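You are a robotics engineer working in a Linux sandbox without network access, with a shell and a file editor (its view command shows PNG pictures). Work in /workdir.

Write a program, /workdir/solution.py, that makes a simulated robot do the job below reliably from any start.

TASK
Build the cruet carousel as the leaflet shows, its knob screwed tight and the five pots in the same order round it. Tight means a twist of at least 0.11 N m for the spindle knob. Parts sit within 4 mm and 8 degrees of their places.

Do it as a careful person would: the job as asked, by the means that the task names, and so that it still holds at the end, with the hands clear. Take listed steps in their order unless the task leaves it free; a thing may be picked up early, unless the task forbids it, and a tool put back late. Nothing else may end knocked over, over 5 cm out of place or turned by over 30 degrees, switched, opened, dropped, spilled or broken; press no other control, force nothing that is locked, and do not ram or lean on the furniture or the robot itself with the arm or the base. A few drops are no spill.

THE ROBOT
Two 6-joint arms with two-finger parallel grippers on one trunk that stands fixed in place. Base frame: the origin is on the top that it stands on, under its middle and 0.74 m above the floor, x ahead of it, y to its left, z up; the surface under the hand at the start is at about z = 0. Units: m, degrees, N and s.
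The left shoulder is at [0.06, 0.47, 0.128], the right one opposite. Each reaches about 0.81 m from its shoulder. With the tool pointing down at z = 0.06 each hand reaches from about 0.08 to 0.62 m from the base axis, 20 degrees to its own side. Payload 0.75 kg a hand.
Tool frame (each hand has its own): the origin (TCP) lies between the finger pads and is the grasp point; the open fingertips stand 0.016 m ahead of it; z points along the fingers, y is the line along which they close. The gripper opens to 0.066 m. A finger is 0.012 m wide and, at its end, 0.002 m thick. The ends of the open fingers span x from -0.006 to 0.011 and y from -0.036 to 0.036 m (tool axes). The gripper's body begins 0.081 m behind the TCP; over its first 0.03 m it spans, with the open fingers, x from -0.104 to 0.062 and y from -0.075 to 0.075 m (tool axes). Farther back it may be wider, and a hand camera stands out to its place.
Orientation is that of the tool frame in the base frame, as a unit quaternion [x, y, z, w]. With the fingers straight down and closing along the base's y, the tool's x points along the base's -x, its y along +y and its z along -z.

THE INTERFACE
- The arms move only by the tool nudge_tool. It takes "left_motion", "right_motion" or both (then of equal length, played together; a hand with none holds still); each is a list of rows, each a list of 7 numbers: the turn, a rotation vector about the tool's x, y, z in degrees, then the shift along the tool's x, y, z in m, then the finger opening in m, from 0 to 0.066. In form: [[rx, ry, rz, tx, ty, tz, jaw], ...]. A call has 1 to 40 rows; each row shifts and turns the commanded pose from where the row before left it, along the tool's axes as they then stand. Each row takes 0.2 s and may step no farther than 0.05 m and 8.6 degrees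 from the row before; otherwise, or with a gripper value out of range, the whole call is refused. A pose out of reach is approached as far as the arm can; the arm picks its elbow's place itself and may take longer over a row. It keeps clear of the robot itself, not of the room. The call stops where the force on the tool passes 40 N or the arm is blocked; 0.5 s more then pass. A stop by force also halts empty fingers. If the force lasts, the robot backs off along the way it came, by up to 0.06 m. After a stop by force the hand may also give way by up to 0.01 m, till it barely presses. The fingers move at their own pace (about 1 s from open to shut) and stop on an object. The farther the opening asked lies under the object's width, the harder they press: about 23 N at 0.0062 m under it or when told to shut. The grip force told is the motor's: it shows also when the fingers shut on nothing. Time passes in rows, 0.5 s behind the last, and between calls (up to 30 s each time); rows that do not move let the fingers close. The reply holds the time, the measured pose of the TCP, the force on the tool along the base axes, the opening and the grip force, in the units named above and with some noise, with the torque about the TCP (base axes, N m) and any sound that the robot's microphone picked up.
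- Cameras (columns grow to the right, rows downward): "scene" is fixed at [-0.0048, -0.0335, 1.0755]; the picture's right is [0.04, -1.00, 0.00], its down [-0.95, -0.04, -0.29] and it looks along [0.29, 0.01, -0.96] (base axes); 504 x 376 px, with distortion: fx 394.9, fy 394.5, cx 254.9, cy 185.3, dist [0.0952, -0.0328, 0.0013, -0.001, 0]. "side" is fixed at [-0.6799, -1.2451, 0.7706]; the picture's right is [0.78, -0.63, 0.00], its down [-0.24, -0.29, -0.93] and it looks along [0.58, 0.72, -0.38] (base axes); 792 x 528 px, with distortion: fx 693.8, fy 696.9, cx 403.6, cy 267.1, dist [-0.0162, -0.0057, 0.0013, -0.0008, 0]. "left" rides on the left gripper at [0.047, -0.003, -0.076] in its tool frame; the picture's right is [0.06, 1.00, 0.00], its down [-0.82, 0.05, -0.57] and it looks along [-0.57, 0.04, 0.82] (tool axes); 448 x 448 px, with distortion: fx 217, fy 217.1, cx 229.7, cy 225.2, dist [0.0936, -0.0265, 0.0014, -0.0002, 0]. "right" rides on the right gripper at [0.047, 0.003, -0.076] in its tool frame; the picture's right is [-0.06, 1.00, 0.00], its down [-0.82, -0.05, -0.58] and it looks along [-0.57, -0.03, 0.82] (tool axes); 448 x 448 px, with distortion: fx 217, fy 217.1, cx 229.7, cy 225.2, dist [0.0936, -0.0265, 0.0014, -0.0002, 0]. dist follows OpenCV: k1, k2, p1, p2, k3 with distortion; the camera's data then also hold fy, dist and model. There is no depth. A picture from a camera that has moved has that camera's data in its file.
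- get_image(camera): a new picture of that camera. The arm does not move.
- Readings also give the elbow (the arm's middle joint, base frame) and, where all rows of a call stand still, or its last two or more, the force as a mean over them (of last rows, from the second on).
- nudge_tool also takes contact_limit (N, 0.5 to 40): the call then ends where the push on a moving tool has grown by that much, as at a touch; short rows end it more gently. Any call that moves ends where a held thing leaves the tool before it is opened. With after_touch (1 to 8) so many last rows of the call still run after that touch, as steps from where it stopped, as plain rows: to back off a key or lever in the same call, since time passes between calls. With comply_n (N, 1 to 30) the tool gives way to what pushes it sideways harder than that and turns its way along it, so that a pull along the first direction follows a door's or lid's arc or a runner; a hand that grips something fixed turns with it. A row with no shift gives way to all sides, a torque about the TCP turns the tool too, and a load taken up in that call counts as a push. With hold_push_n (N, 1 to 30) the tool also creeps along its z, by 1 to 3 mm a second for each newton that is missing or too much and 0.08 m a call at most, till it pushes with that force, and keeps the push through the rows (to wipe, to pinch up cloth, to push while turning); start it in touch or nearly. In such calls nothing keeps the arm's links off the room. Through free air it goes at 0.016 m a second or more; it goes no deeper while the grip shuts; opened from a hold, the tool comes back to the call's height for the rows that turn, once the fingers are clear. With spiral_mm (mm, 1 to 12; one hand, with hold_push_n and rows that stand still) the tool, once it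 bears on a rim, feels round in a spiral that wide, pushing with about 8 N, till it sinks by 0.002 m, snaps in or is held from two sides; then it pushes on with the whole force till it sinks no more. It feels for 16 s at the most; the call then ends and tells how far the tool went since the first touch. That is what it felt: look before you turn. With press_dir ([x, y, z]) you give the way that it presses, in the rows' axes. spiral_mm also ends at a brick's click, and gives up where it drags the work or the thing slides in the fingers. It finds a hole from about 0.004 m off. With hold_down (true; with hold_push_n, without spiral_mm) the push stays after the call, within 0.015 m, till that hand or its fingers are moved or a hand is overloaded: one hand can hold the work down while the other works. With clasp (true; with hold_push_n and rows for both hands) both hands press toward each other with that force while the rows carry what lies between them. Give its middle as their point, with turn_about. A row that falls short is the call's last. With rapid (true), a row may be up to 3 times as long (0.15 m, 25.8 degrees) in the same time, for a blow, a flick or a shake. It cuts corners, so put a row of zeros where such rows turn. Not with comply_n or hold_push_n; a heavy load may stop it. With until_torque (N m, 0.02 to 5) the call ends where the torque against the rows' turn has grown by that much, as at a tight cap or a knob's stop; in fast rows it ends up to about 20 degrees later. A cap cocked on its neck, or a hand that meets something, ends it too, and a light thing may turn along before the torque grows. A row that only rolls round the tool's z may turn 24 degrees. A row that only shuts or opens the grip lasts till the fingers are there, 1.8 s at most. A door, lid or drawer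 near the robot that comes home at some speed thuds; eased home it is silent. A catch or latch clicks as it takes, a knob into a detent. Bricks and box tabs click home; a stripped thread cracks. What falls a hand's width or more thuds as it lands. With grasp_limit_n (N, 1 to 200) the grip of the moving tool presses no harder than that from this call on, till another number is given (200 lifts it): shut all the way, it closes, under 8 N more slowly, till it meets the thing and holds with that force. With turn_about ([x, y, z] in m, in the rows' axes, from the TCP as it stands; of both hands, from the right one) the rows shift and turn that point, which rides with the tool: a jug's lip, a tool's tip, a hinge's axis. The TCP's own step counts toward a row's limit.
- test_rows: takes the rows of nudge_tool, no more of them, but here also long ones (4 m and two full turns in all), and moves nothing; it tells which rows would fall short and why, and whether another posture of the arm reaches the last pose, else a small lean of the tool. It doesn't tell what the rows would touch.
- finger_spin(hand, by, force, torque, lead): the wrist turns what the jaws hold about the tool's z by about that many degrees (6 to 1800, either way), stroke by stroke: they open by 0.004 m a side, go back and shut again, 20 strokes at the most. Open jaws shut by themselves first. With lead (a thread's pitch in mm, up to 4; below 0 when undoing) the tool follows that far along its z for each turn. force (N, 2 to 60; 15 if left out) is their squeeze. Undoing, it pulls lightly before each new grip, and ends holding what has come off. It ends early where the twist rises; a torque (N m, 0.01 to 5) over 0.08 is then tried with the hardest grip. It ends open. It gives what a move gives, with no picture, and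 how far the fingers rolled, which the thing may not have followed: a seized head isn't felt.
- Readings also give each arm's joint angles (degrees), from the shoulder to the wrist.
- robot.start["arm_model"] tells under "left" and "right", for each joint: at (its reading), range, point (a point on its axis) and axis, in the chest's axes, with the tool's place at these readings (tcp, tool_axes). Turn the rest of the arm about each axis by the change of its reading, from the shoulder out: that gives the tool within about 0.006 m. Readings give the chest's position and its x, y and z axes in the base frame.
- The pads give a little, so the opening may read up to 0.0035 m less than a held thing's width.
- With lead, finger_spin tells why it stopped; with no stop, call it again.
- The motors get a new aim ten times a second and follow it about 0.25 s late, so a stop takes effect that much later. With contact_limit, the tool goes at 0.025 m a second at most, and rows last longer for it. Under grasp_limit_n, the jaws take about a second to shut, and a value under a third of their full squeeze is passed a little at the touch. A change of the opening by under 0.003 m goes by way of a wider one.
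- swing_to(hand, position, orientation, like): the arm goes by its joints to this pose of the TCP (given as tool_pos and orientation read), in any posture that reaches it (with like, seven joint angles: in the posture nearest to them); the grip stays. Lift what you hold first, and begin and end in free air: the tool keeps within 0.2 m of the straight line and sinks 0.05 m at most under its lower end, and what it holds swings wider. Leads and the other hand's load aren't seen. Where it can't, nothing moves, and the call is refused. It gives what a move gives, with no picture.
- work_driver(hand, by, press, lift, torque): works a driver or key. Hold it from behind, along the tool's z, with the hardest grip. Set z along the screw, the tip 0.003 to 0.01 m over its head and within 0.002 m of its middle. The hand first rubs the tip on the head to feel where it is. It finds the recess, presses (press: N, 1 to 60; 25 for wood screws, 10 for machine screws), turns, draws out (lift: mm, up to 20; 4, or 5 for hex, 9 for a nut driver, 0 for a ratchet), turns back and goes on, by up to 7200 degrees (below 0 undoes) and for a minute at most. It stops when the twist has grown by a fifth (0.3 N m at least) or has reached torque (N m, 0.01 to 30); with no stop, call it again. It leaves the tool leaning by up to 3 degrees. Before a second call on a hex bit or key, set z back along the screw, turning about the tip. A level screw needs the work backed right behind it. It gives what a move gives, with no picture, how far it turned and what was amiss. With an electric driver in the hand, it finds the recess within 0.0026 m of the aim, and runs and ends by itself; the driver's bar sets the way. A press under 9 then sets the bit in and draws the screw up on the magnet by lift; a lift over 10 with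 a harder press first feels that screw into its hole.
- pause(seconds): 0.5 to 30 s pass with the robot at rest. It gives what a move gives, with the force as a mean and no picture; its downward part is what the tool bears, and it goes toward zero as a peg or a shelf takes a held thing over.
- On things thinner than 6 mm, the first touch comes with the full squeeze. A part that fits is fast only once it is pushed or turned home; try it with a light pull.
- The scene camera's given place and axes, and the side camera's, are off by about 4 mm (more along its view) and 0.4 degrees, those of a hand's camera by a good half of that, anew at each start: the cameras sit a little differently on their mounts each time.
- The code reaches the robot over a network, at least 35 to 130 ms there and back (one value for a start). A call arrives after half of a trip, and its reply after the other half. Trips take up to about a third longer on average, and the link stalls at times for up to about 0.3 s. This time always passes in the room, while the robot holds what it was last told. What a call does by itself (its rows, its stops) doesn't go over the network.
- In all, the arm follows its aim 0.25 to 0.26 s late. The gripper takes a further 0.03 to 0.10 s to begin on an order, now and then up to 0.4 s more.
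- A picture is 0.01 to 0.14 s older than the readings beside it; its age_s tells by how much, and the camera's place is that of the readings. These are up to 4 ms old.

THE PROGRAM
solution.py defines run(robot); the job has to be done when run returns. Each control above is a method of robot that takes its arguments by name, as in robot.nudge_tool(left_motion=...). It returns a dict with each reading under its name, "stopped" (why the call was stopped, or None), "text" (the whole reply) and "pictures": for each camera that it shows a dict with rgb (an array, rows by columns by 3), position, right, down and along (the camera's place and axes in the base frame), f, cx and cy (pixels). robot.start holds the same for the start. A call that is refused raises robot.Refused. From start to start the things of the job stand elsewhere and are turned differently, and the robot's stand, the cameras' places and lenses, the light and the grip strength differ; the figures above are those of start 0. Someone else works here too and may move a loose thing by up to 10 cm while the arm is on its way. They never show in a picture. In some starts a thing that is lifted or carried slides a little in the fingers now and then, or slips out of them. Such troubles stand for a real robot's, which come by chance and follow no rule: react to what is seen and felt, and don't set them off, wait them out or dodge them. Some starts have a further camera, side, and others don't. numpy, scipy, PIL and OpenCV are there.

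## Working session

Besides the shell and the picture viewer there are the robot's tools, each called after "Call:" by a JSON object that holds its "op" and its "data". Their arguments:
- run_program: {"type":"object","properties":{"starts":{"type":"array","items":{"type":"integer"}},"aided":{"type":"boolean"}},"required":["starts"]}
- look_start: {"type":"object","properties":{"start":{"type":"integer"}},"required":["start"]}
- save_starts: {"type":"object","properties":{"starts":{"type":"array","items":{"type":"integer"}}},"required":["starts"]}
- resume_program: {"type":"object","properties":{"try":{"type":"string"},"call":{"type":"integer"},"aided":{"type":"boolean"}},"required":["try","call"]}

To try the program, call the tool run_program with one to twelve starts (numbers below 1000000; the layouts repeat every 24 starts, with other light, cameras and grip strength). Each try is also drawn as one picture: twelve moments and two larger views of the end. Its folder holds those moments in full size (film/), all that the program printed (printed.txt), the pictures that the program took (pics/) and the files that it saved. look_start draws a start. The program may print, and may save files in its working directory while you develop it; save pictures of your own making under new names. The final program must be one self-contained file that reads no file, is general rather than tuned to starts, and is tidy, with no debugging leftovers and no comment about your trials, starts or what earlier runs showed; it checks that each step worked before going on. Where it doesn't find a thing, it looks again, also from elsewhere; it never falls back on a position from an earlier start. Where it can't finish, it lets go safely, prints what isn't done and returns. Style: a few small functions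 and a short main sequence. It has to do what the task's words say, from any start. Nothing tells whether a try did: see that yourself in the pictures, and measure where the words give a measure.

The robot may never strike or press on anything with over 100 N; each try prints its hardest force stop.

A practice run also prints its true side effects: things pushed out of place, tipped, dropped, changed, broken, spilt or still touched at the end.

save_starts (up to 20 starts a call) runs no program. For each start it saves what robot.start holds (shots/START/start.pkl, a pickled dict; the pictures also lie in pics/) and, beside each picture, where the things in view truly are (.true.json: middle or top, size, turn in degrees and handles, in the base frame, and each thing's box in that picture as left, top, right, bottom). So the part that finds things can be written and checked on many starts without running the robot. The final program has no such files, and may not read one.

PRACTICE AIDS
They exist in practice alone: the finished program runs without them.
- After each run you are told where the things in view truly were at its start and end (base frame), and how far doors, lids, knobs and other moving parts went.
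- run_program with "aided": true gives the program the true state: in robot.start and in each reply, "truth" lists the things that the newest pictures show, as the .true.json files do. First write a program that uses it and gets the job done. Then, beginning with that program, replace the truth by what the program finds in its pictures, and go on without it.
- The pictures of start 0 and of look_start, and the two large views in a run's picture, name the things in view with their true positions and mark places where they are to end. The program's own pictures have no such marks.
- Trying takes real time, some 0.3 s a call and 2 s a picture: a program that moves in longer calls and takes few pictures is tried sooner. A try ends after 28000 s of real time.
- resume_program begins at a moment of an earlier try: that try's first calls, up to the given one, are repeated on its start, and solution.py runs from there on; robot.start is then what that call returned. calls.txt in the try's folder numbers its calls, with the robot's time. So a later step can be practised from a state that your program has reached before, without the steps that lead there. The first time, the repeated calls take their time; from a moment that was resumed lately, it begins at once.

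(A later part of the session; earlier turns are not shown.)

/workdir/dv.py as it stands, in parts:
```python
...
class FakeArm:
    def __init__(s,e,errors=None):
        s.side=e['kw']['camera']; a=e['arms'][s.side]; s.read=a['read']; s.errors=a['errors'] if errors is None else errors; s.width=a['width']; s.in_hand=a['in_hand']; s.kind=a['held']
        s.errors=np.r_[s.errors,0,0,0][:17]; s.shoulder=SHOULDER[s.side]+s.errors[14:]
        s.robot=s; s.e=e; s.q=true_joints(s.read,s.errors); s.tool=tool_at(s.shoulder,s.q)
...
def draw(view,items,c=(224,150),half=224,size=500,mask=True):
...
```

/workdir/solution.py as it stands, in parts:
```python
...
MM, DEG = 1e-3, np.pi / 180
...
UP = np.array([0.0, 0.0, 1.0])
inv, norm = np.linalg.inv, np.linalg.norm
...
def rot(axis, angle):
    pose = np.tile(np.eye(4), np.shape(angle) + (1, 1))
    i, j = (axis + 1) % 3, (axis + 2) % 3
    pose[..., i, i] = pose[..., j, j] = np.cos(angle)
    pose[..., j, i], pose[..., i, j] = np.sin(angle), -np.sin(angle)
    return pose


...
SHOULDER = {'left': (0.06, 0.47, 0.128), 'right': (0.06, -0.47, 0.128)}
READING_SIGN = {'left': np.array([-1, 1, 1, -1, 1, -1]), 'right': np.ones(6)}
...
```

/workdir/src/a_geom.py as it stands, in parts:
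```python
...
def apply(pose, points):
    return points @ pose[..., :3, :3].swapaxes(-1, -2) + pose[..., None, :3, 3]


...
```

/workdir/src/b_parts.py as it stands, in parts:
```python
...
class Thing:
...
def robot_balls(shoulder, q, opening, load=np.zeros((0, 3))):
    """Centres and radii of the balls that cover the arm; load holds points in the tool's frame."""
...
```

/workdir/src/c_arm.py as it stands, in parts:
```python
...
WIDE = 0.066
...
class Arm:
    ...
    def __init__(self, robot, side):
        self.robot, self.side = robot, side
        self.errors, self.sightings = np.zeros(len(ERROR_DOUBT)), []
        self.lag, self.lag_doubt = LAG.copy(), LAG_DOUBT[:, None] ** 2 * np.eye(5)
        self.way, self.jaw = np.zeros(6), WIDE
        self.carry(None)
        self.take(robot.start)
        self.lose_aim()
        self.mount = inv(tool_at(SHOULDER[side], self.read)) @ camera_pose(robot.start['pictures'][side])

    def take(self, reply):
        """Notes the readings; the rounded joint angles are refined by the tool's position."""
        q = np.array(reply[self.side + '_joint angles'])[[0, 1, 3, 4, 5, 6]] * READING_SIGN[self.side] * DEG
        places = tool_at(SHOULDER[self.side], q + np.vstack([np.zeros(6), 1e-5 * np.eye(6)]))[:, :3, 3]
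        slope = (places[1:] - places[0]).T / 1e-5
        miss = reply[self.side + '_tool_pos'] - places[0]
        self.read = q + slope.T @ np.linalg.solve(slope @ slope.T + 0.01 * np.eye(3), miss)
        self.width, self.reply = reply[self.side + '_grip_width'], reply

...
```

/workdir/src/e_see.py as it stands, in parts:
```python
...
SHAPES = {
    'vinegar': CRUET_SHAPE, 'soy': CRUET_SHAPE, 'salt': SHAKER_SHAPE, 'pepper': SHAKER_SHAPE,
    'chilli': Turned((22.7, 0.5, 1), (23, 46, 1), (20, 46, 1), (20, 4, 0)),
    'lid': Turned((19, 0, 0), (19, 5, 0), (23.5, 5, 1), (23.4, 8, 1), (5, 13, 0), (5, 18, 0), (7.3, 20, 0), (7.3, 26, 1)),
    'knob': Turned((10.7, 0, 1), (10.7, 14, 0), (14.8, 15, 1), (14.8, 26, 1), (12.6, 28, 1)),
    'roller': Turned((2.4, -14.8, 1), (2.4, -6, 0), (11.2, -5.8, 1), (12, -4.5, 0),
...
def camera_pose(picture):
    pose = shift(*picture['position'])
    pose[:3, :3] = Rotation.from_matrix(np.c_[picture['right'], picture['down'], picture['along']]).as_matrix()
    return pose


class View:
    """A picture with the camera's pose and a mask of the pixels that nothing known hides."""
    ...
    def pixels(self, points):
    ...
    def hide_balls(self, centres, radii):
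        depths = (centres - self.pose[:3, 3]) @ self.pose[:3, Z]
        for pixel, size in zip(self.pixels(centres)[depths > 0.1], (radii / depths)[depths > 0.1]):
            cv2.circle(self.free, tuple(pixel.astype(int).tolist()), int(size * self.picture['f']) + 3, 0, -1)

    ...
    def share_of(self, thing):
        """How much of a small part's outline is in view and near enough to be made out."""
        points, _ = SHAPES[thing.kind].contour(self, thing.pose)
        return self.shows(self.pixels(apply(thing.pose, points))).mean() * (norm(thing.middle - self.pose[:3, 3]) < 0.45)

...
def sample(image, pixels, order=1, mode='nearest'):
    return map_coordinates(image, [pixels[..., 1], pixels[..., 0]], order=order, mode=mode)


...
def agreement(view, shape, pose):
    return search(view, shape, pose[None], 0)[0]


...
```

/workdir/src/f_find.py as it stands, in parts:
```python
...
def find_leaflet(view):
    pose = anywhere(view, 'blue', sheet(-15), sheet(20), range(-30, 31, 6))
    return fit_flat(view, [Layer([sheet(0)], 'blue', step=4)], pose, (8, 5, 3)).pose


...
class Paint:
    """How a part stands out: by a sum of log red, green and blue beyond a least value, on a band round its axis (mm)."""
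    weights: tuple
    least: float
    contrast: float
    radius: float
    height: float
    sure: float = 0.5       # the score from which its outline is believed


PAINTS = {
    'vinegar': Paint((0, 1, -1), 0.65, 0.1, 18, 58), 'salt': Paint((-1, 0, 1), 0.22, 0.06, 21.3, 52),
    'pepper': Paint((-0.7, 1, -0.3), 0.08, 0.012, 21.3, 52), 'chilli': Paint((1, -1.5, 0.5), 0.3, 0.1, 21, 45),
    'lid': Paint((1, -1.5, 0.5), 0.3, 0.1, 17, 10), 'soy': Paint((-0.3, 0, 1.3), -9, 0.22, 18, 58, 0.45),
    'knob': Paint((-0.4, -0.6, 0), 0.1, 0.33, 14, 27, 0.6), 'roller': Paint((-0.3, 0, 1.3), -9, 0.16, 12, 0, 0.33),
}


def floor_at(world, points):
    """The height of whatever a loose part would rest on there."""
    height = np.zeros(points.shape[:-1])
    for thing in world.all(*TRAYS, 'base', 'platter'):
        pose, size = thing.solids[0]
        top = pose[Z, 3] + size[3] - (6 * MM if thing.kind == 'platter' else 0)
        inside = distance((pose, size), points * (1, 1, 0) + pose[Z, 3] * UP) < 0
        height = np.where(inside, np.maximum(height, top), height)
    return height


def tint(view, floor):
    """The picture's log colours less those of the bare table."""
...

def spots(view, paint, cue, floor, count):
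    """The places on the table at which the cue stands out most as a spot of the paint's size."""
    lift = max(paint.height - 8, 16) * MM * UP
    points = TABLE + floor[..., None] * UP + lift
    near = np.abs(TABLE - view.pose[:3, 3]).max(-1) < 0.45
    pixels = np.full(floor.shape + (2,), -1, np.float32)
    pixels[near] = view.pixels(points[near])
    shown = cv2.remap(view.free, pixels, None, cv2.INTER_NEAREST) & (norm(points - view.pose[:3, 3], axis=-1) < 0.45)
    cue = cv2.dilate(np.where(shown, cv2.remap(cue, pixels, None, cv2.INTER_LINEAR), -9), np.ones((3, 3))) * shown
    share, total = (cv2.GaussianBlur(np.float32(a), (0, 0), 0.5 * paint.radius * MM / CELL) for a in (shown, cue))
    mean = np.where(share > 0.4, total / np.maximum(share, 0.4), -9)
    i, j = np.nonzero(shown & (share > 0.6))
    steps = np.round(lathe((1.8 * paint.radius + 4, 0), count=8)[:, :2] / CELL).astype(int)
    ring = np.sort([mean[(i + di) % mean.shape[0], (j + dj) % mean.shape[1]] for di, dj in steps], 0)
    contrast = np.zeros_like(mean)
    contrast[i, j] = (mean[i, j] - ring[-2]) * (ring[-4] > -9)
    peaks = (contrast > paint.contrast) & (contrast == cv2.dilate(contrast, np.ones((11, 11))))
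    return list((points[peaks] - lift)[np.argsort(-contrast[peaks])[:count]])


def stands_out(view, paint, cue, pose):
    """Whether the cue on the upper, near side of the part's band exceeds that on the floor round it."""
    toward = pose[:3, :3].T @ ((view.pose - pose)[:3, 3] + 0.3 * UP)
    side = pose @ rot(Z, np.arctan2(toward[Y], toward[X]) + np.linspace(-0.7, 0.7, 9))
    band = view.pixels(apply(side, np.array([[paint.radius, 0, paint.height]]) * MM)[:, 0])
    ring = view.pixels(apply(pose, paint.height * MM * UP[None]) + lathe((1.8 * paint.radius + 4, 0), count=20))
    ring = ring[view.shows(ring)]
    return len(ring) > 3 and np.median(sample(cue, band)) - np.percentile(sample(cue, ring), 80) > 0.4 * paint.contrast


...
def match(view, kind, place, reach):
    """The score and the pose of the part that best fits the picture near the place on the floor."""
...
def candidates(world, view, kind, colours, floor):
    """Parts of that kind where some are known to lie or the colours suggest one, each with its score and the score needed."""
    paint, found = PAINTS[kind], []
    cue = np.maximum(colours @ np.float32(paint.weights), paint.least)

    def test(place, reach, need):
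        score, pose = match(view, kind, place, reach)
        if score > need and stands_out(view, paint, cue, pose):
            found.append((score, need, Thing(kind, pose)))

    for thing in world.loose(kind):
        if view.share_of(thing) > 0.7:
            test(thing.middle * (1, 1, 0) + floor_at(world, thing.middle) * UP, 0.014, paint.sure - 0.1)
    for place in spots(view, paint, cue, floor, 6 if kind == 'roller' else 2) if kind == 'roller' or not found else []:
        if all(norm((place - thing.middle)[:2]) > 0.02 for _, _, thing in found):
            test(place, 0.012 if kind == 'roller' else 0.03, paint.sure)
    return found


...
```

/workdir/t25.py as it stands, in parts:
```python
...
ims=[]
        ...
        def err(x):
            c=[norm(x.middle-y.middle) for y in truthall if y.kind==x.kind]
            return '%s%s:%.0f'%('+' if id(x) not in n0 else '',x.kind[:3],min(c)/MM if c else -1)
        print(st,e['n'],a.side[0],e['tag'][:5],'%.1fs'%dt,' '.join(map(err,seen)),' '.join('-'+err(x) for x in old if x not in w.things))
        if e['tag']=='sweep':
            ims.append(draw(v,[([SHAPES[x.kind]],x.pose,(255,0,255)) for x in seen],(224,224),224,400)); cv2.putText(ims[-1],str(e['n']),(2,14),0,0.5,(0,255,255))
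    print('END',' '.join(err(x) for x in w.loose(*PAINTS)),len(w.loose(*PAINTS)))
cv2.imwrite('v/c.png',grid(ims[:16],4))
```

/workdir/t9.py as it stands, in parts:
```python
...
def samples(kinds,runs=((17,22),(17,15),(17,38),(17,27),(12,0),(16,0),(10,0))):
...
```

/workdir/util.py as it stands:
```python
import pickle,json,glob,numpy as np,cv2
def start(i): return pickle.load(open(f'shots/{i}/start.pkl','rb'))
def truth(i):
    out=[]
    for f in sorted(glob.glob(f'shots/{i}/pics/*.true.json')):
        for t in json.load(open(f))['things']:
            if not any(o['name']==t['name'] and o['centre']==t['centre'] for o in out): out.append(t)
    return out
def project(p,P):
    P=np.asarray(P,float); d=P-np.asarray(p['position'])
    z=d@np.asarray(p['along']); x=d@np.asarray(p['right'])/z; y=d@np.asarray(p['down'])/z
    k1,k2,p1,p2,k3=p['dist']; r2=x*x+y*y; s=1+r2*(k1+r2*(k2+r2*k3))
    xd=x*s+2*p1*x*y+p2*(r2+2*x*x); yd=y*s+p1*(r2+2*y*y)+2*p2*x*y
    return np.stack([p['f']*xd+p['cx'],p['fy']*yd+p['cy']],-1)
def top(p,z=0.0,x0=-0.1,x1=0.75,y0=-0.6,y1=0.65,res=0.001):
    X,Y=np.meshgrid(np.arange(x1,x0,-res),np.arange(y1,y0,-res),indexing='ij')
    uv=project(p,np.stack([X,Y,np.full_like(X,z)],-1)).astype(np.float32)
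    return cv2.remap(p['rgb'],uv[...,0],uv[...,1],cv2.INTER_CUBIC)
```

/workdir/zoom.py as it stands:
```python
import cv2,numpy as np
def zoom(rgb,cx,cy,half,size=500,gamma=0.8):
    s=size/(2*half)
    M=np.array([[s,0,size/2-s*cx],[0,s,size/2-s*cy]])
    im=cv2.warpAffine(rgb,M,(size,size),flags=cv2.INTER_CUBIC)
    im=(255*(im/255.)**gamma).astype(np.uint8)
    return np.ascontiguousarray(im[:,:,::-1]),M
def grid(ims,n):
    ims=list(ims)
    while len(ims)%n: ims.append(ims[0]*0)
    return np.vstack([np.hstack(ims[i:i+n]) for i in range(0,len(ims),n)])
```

```bash
cd /workdir && sed -i "s/s.kind=a\['held'\]/s.kind=s.held=a['held']/" dv.py && python t25.py 22,15,38,27
```

```text
22 27 l sweep 1.6s +rol:0 +rol:1 
22 29 l sweep 1.4s rol:0 
22 31 l sweep 1.9s +sal:2 +pep:10 +rol:1 +rol:2 
22 33 l sweep 2.1s +chi:2 +soy:1 +vin:1 rol:2 +rol:1 
22 35 l sweep 1.7s soy:0 chi:2 vin:1 pep:12 rol:2 rol:0 
22 37 l rolle 4.3s rol:1 rol:1 
22 39 l rolle 2.4s vin:2 rol:0 rol:1 
22 41 l rolle 2.6s chi:2 sal:3 pep:10 rol:1 rol:1 
22 43 l soy 2.1s chi:2 soy:0 pep:11 rol:0 
22 45 l rolle 4.3s chi:2 sal:2 rol:1 
22 47 l peppe 1.9s chi:1 pep:11 rol:1 
22 49 l vineg 2.7s vin:1 
22 51 l rolle 1.8s +rol:1 
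22 53 l salt 1.3s sal:1 chi:1 
22 55 l chill 2.2s chi:1 +pep:140 -sal:1
22 58 r sweep 2.6s rol:2 
22 60 r sweep 1.5s rol:4 
22 62 r sweep 1.7s +lid:0 rol:1 
22 64 r sweep 1.8s rol:1 rol:1 
22 66 r sweep 1.1s  
22 68 r sweep 0.8s  
22 70 r rolle 2.1s rol:1 rol:5 
22 72 r lid 6.3s +kno:1 
22 74 r knob 4.5s lid:3 kno:1 
END kno:1 lid:3 pep:140 rol:1 rol:5 vin:1 soy:0 chi:1 rol:1 rol:1 pep:11 rol:1 rol:1 13
15 27 l sweep 0.6s +pep:1 
15 29 l sweep 1.4s +chi:1 +soy:1 pep:1 +vin:1 
15 31 l sweep 2.6s vin:1 +lid:1 +rol:1 
15 33 l sweep 2.5s vin:1 +chi:350 rol:1 -lid:1
15 35 l sweep 2.6s chi:0 +lid:1 vin:1 +rol:1 -chi:350
15 37 l sweep 2.1s soy:1 +sal:1 pep:1 +lid:343 vin:1 rol:1 +rol:4 -chi:0
15 39 l sweep 2.3s lid:338 sal:1 rol:4 
15 41 l sweep 2.2s rol:0 rol:1 
15 43 l sweep 1.7s  
15 45 l sweep 1.2s lid:332 
15 47 l rolle 1.9s +rol:1 rol:3 
15 49 l peppe 2.0s rol:3 
15 51 l lid 2.6s lid:2 +rol:3 
15 53 l rolle 4.4s pep:3 rol:2 rol:4 
15 55 l vineg 4.3s lid:2 rol:1 rol:1 -lid:332
15 57 l soy 3.9s +chi:1 vin:1 rol:1 +rol:94 
15 59 l rolle 4.0s chi:2 sal:1 rol:0 
15 61 l chill 3.2s chi:1 lid:1 vin:1 rol:2 
15 63 l rolle 3.5s lid:0 rol:1 rol:3 
15 65 l rolle 2.4s chi:1 rol:1 rol:2 
15 67 l salt 1.7s sal:1 chi:1 rol:3 rol:1 +rol:1 
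15 70 r sweep 1.4s rol:1 
15 72 r sweep 0.9s  
15 74 r sweep 0.5s +kno:2 
15 76 r sweep 1.5s lid:3 
15 78 r sweep 1.3s lid:1 rol:4 
15 80 r sweep 0.9s kno:0 
15 82 r rolle 4.0s lid:2 rol:2 
15 84 r knob 2.7s kno:1 
END kno:1 rol:1 rol:94 chi:1 rol:2 rol:4 rol:3 sal:1 rol:1 lid:2 rol:1 vin:1 soy:1 pep:3 14
38 27 l sweep 0.7s +sal:1 
38 29 l sweep 1.7s +pep:1 sal:2 +rol:43 
38 31 l sweep 2.0s +soy:1 +chi:0 sal:1 +rol:1 +rol:3 +rol:0 
38 33 l sweep 1.8s chi:1 sal:1 soy:1 +rol:0 
38 35 l sweep 2.7s chi:1 soy:1 rol:1 rol:1 
38 37 l sweep 1.3s chi:2 pep:1 rol:4 
38 39 l sweep 1.3s chi:2 +vin:1 pep:2 rol:2 +rol:1 
38 41 l sweep 2.6s rol:4 rol:4 
38 43 l sweep 1.8s vin:1 rol:5 
38 45 l sweep 1.7s vin:1 rol:1 
38 47 l rolle 3.9s +pep:315 rol:1 -sal:1
38 49 l rolle 1.0s +rol:1 
38 51 l salt 1.7s +sal:0 rol:2 -pep:315
38 53 l soy 2.1s sal:1 chi:1 rol:1 rol:1 
38 55 l chill 1.8s chi:1 sal:1 
38 57 l rolle 2.6s chi:1 sal:1 soy:1 rol:1 rol:5 
38 59 l rolle 3.2s sal:1 rol:2 rol:1 rol:2 
38 61 l rolle 3.1s sal:1 rol:1 rol:5 rol:1 
38 63 l peppe 1.4s pep:1 sal:1 chi:1 rol:1 rol:6 
38 65 l rolle 1.9s chi:2 pep:2 rol:1 rol:1 rol:2 
38 67 l vineg 3.4s rol:6 rol:0 
38 70 r sweep 1.8s sal:1 rol:11 rol:1 
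38 72 r sweep 1.6s rol:5 +rol:203 
38 74 r sweep 1.2s +lid:1 
38 76 r sweep 2.2s sal:1 rol:5 rol:1 
38 78 r sweep 1.4s rol:11 
38 80 r sweep 1.3s  
38 82 r knob 3.9s lid:1 
38 84 r lid 3.4s lid:0 +rol:96 
END +rol:96 lid:0 rol:203 sal:1 rol:11 rol:1 vin:1 rol:5 rol:1 rol:6 rol:0 chi:2 soy:1 rol:43 pep:2 15
27 27 l sweep 0.8s +rol:1 
27 29 l sweep 1.1s rol:3 +rol:2 
27 31 l sweep 1.7s rol:0 rol:2 +rol:0 +rol:1 
27 33 l sweep 2.2s +chi:531 rol:1 +rol:2 rol:1 +rol:4 
27 35 l sweep 2.5s rol:0 rol:1 +rol:177 rol:1 
27 37 l sweep 2.4s +chi:1 +pep:1 rol:2 rol:2 
27 39 l sweep 1.4s chi:1 +soy:1 +vin:1 +sal:2 pep:2 
27 41 l sweep 1.6s chi:0 pep:1 sal:1 vin:1 rol:1 
27 43 l sweep 2.1s sal:0 chi:1 
27 45 l sweep 2.0s vin:1 sal:0 
27 47 l sweep 1.7s chi:0 vin:1 soy:1 sal:1 rol:3 
27 49 l rolle 0.7s  
27 51 l rolle 1.7s rol:1 rol:2 
27 53 l rolle 0.8s rol:1 
27 55 l rolle 1.9s rol:1 rol:1 +kno:1 
27 57 l rolle 2.3s rol:1 rol:2 rol:2 rol:2 
27 59 l rolle 2.7s rol:1 rol:2 
27 61 l peppe 1.7s pep:0 chi:2 rol:1 rol:0 
27 63 l soy 1.2s soy:1 chi:2 sal:3 pep:1 rol:16 
27 65 l salt 1.9s sal:1 chi:1 rol:3 rol:1 rol:2 
27 67 l chill 2.7s chi:1 rol:2 rol:1 rol:5 rol:7 
27 69 l vineg 2.9s vin:1 sal:0 rol:4 rol:2 
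27 72 r sweep 1.6s rol:1 rol:4 
27 74 r sweep 1.4s +lid:2 kno:2 rol:2 
27 76 r sweep 0.9s kno:3 
27 78 r sweep 1.4s rol:6 rol:2 
27 80 r sweep 1.4s lid:1 rol:2 
27 82 r sweep 0.9s +chi:582 -lid:1
27 84 r knob 2.2s +lid:1 kno:1 rol:2 -chi:582
27 86 r lid 3.0s lid:1 kno:1 rol:3 
END lid:1 kno:1 sal:0 vin:1 soy:1 pep:1 chi:1 rol:177 rol:3 rol:2 chi:531 rol:7 rol:2 rol:4 rol:5 15
```

```bash
cd /workdir && cat > t26.py <<'E'
from t9 import *
import collections
C=collections.defaultdict(list); ims=[]
for run,st,e,v,a,k,p,r,mid in samples(list(PAINTS)):
    if r>0.42 or a.kind or p[2,3]>0.03 or (k=='pepper' and st==22): continue
    th=Thing(k,p)
    if v.share_of(th)<0.9: continue
    col=tint(v,np.zeros(TABLE.shape[:2])); P=PAINTS[k]
    sc,p=match(v,k,mid*(1,1,0)+UP*(p[2,3]-(0.012 if k=='roller' else 0)),0.008)
    toward = p[:3, :3].T @ ((v.pose - p)[:3, 3] + 0.3 * UP)
    side = p @ rot(Z, np.arctan2(toward[Y], toward[X]) + np.linspace(-0.7, 0.7, 9))
    band = v.pixels(apply(side, np.array([[P.radius, 0, P.height]]) * MM)[:, 0])
    c=np.array([np.median(sample(col[...,i],band)) for i in range(3)])
    C[k].append(np.r_[c[0]-c[1],c[2]-c[1],c[1],sc])
    if k=='knob':
        cue=np.maximum(col@np.float32(P.weights),P.least)
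        print(st,e['n'],round(r,2),round(sc,2),c,stands_out(v,P,cue,p),[round(norm((s-mid)[:2])/MM) for s in spots(v,P,cue,np.zeros(TABLE.shape[:2]),3)])
        ims.append(draw(v,[([SHAPES[k]],p,(255,0,255))],v.pixels(mid),45,200,False)); cv2.putText(ims[-1],'%d %d'%(st,e['n']),(2,14),0,0.5,(0,255,255))
for k,c in C.items(): print(k,len(c),'r-g,b-g,g,score',*[np.percentile(np.array(c)[:,i],[0,10,50,90,100]) for i in range(4)])
cv2.imwrite('v/c.png',grid(ims,8))
E
python t26.py
```

```text
22 72 0.3 0.74 [-0.71 -0.8  -0.65] True [206, 8, 301]
22 74 0.19 0.81 [-0.45 -0.38 -0.28] True [256, 202, 65]
15 72 0.37 0.86 [-0.88 -1.02 -1.03] True [400, 193, 4]
15 74 0.39 0.9 [-0.64 -0.74 -0.61] True [294, 268, 342]
15 84 0.19 0.97 [-1.02 -1.11 -1.1 ] True [6, 192, 362]
38 72 0.35 0.89 [-0.89 -0.95 -0.89] True [192, 193, 170]
38 74 0.37 0.75 [-0.09 -0.09  0.07] False [196, 215, 14]
38 82 0.19 0.95 [-1.08 -1.15 -1.04] True [183, 7, 106]
27 19 0.39 0.74 [-0.61 -0.71 -0.71] True [5, 268, 227]
27 55 0.25 0.78 [-0.67 -0.81 -0.79] True [2, 59, 323]
27 74 0.37 0.86 [-0.64 -0.68 -0.58] True [208, 258, 8]
27 76 0.4 0.8 [-0.47 -0.51 -0.42] True [137, 167, 2]
27 84 0.19 0.82 [-1.02 -1.13 -0.99] True [142, 6, 131]
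27 86 0.19 0.82 [-0.95 -1.04 -0.92] True [10, 212, 423]
0 106 0.36 0.7 [-0.67 -0.7  -0.61] True [89, 245, 261]
0 108 0.39 0.61 [-0.31 -0.34 -0.34] True [383, 206, 322]
0 163 0.19 0.92 [-1.12 -1.12 -1.08] True [4, 125, 116]
0 165 0.16 0.84 [-0.87 -0.64 -0.45] True [4, 373, 281]
0 163 0.19 0.91 [-1.15 -1.13 -1.13] True [4, 260, 124]
0 165 0.15 0.86 [-0.83 -0.62 -0.4 ] True [4, 378, 377]
0 9 0.33 0.76 [-0.7  -0.82 -0.75] True [294, 4, 187]
0 19 0.32 0.7 [-0.68 -0.73 -0.63] True [13, 271, 122]
roller 184 r-g,b-g,g,score [-0.13 -0.08 -0.02  0.01  0.12] [-0.13  0.02  0.1   0.18  0.26] [-0.5  -0.02  0.45  0.61  0.89] [0.2  0.36 0.45 0.56 0.62]
vinegar 22 r-g,b-g,g,score [0.14 0.15 0.2  0.23 0.25] [-1.15 -1.03 -0.95 -0.69 -0.46] [-0.57 -0.36 -0.17  0.2   0.27] [0.51 0.62 0.73 0.78 0.79]
soy 20 r-g,b-g,g,score [-0.1  -0.07 -0.03  0.02  0.02] [-0.09  0.05  0.08  0.14  0.17] [-0.28 -0.16  0.27  0.52  0.64] [0.47 0.59 0.68 0.82 0.85]
salt 32 r-g,b-g,g,score [-0.43 -0.36 -0.3  -0.13 -0.03] [0.36 0.46 0.57 0.67 0.72] [-0.87 -0.79 -0.61 -0.34 -0.27] [0.63 0.66 0.75 0.81 0.9 ]
chilli 31 r-g,b-g,g,score [0.22 0.38 0.69 0.84 1.02] [-0.13 -0.03  0.06  0.21  0.26] [-1.27 -0.88 -0.68 -0.35 -0.15] [0.75 0.81 0.86 0.9  0.93]
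lid 24 r-g,b-g,g,score [0.14 0.22 0.56 0.94 1.  ] [0.02 0.04 0.11 0.18 0.24] [-0.95 -0.84 -0.35  0.22  0.31] [0.7  0.73 0.82 0.88 0.89]
knob 22 r-g,b-g,g,score [-0.23 -0.06  0.06  0.12  0.14] [-0.02 -0.    0.09  0.16  0.23] [-1.15 -1.12 -0.77 -0.4  -0.09] [0.61 0.71 0.82 0.92 0.97]
pepper 15 r-g,b-g,g,score [-0.31 -0.31 -0.29 -0.1  -0.03] [-0.17 -0.14 -0.13 -0.05  0.01] [-0.71 -0.61 -0.38  0.    0.34] [0.59 0.59 0.62 0.78 0.82]
```

View /workdir/v/c.png

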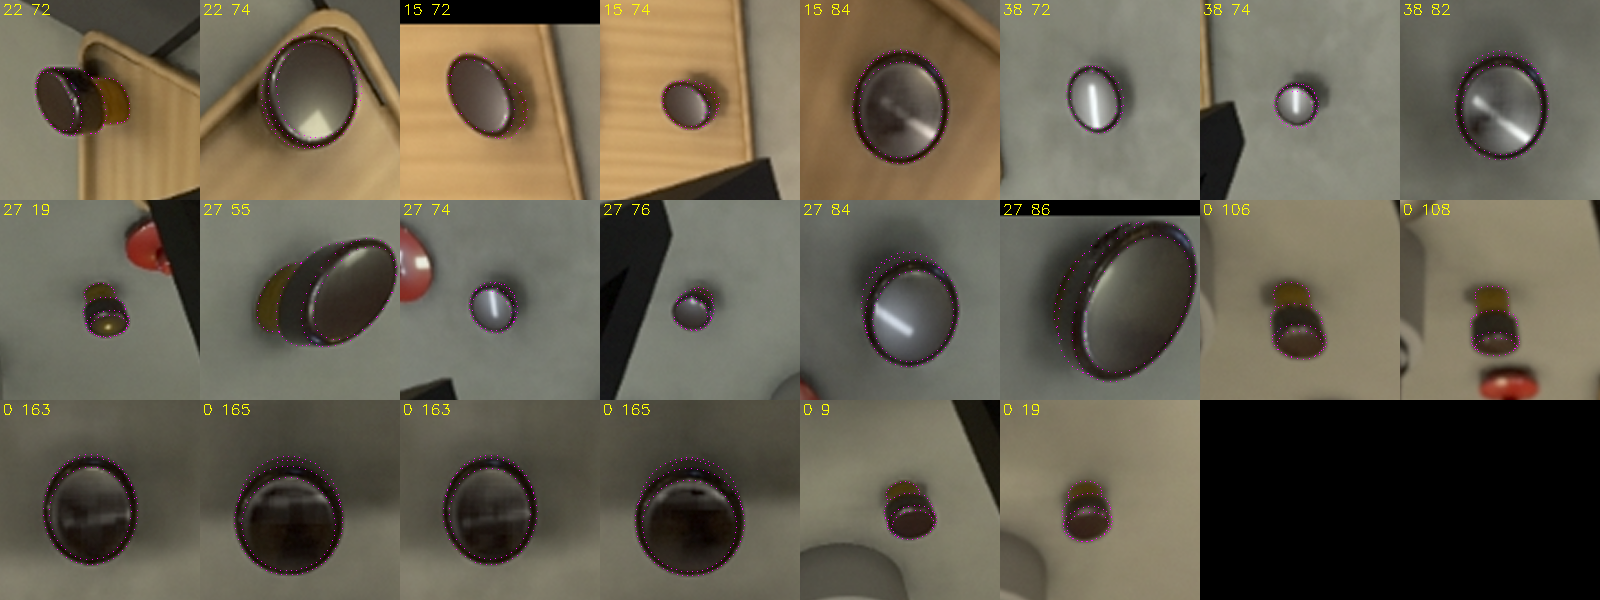

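```bash
cd /workdir && python - <<'E'
p='src/f_find.py'; s=open(p).read()
a=s.index("    sure: float = 0.5"); b=s.index("def floor_at")
s=s[:a]+'''    sure: float = 0.5               # the score from which its outline is believed
    blue: tuple = (-0.35, 0.4)      # the range of its log blue over green
    tries: int = 2                  # how many spots in a picture are tested for it


PAINTS = {
    'vinegar': Paint((0, 1, -1), 0.65, 0.1, 18, 58, blue=(-9, -0.35)),
    'soy': Paint((-0.3, 0, 1.3), -9, 0.22, 18, 58, sure=0.45),
    'salt': Paint((-1, 0, 1), 0.22, 0.06, 21.3, 52, blue=(0.18, 9)),
    'pepper': Paint((-0.7, 1, -0.3), 0.08, 0.012, 21.3, 52, blue=(-0.4, 0.18)),
    'chilli': Paint((1, -1.5, 0.5), 0.3, 0.1, 21, 45, sure=0.55),
    'lid': Paint((1, -1.5, 0.5), 0.3, 0.1, 17, 10, sure=0.55),
    'knob': Paint((-0.4, -0.6, 0), 0.1, 0.12, 14, 27, sure=0.62, tries=8),
    'roller': Paint((-0.3, 0, 1.3), -9, 0.16, 12, 0, sure=0.33, tries=6),
}


'''+s[b:]
s=s.replace("def spots(view, paint, cue, floor, count):","def spots(view, paint, cue, floor):").replace("[np.argsort(-contrast[peaks])[:count]]","[np.argsort(-contrast[peaks])[:paint.tries]]")
s=s.replace("spots(view, paint, cue, floor, 6 if kind == 'roller' else 2)","spots(view, paint, cue, floor)")
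s=s.replace('''def stands_out(view, paint, cue, pose):
    """Whether the cue on the upper, near side of the part's band exceeds that on the floor round it."""''','''def stands_out(view, paint, colours, cue, pose):
    """Whether the upper, near side of the part's band has the right hue and more of the cue than the floor round it."""''')
s=s.replace('''    return len(ring) > 3 and np.median(sample(cue, band)) - np.percentile(sample(cue, ring), 80) > 0.4 * paint.contrast''','''    return (len(ring) > 3 and paint.blue[0] < np.median(sample(colours[..., 2] - colours[..., 1], band)) < paint.blue[1]
            and np.median(sample(cue, band)) - np.percentile(sample(cue, ring), 80) > 0.4 * paint.contrast)''')
s=s.replace("stands_out(view, paint, cue, pose):\n            found","stands_out(view, paint, colours, cue, pose):\n            found")
open(p,'w').write(s)
s=open('t25.py').read()
s=s.replace("        print(st,e['n']","        if len(sys.argv)>2 or any(int(err(x).split(':')[1])>12 for x in seen) or any(x.kind=='knob' for x in seen): print(st,e['n']")
s=s.replace("        if e['tag']=='sweep':","""        for x in seen:
            if int(err(x).split(':')[1])>12:
                ims.append(draw(v,[([SHAPES[x.kind]],x.pose,(255,0,255))],v.pixels(x.middle),40,240,False)); cv2.putText(ims[-1],'%d %d %s %.2f'%(st,e['n'],x.kind,agreement(View(v.picture,v.pose),SHAPES[x.kind],x.pose)),(2,14),0,0.5,(0,255,255))
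        if 0:""").replace("grid(ims[:16],4)","grid(ims[:24],6)")
open('t25.py','w').write(s)
E
python t25.py 22,15,38,27
```

```text
22 72 r lid 3.9s +kno:1 
22 74 r knob 2.9s lid:3 kno:1 
END kno:1 lid:3 rol:1 rol:5 vin:1 soy:0 chi:1 rol:1 rol:1 pep:11 sal:1 rol:1 rol:1 13
15 33 l sweep 2.4s vin:1 +chi:350 rol:1 -lid:1
15 37 l sweep 1.6s soy:1 +sal:1 pep:1 vin:1 +lid:343 rol:1 +rol:4 -chi:0
15 39 l sweep 1.9s lid:338 sal:1 rol:4 
15 45 l sweep 1.2s lid:332 
15 57 l soy 4.0s +chi:1 vin:1 rol:1 +rol:94 
15 72 r sweep 2.0s +kno:1 
15 74 r sweep 0.9s kno:2 
15 80 r sweep 1.2s kno:0 
15 84 r knob 2.4s kno:1 
END kno:1 rol:1 rol:94 chi:1 rol:2 rol:4 rol:3 sal:1 rol:1 lid:2 rol:1 vin:1 soy:1 pep:3 14
38 29 l sweep 1.3s +pep:1 sal:2 +rol:43 
38 72 r sweep 1.6s rol:5 +kno:2 
38 74 r sweep 0.8s +lid:1 kno:1 
38 82 r knob 2.9s lid:1 kno:0 
38 84 r lid 2.7s lid:0 +rol:96 
END +rol:96 lid:0 kno:0 rol:11 rol:1 vin:1 rol:5 rol:1 rol:6 rol:0 chi:2 soy:1 rol:43 pep:2 sal:1 15
27 33 l sweep 1.8s +chi:531 rol:1 +rol:2 rol:1 +rol:4 
27 35 l sweep 2.3s rol:0 rol:1 +rol:177 rol:1 
27 55 l rolle 1.9s rol:1 rol:1 +kno:1 
27 63 l soy 2.1s soy:1 chi:2 sal:3 pep:1 rol:16 
27 74 r sweep 1.3s +lid:2 kno:2 rol:2 
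27 76 r sweep 0.9s kno:3 
27 82 r sweep 1.2s +chi:582 -lid:1
27 84 r knob 3.0s +lid:1 kno:1 rol:2 -chi:582
27 86 r lid 3.3s lid:1 kno:1 rol:3 
END lid:1 kno:1 sal:0 vin:1 soy:1 pep:1 chi:1 rol:177 rol:3 rol:2 chi:531 rol:7 rol:2 rol:4 rol:5 15
```

View /workdir/v/c.png

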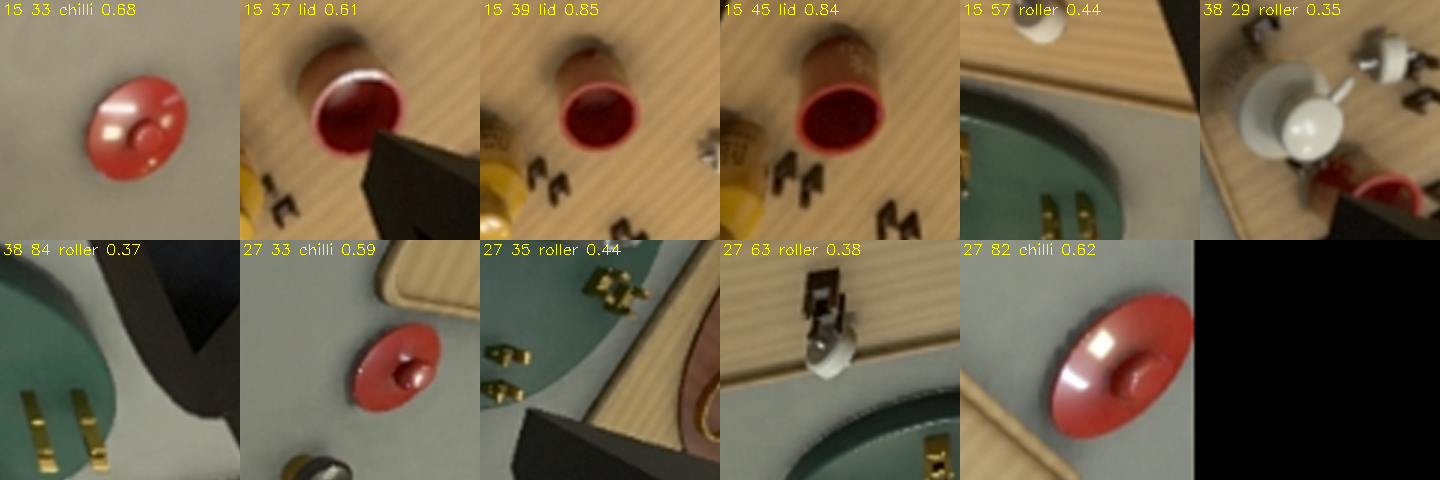

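```bash
cd /workdir && cat > t27.py <<'E'
from dv import *
from util import start,truth
ims=[]
for i in list(range(24))+list(range(100,120)):
    s=start(i); pic=s['pictures']['scene']; v=View(pic,camera_pose(pic))
    for side in SHOULDER:
        q=np.array(s[side+'_joint angles'])[[0,1,3,4,5,6]]*READING_SIGN[side]*DEG
        c,r=robot_balls(SHOULDER[side],q,WIDE); v.hide_balls(c,r+0.01)
    p=find_leaflet(v)@rot(Y,-62*DEG)
    a,b=np.meshgrid(np.linspace(0.11,-0.005,150),np.linspace(-0.04,-0.17,170),indexing='ij')
    u=v.pixels(apply(p,np.stack([a,b,0*a],-1).reshape(-1,3))).reshape(150,170,2).astype(np.float32)
    im=cv2.remap(pic['rgb'],u,None,cv2.INTER_CUBIC).astype(np.float32); im=im/np.percentile(im.reshape(-1,3),90,axis=0)
    im=np.ascontiguousarray((255*np.clip(im,0,1)**0.8).astype(np.uint8)[...,::-1]); cv2.putText(im,'%d/%d'%(i,i%24),(2,14),0,0.5,(255,0,0)); ims.append(im)
cv2.imwrite('v/c.png',grid(ims,9))
E
python t27.py
```

```text
(no output)
```

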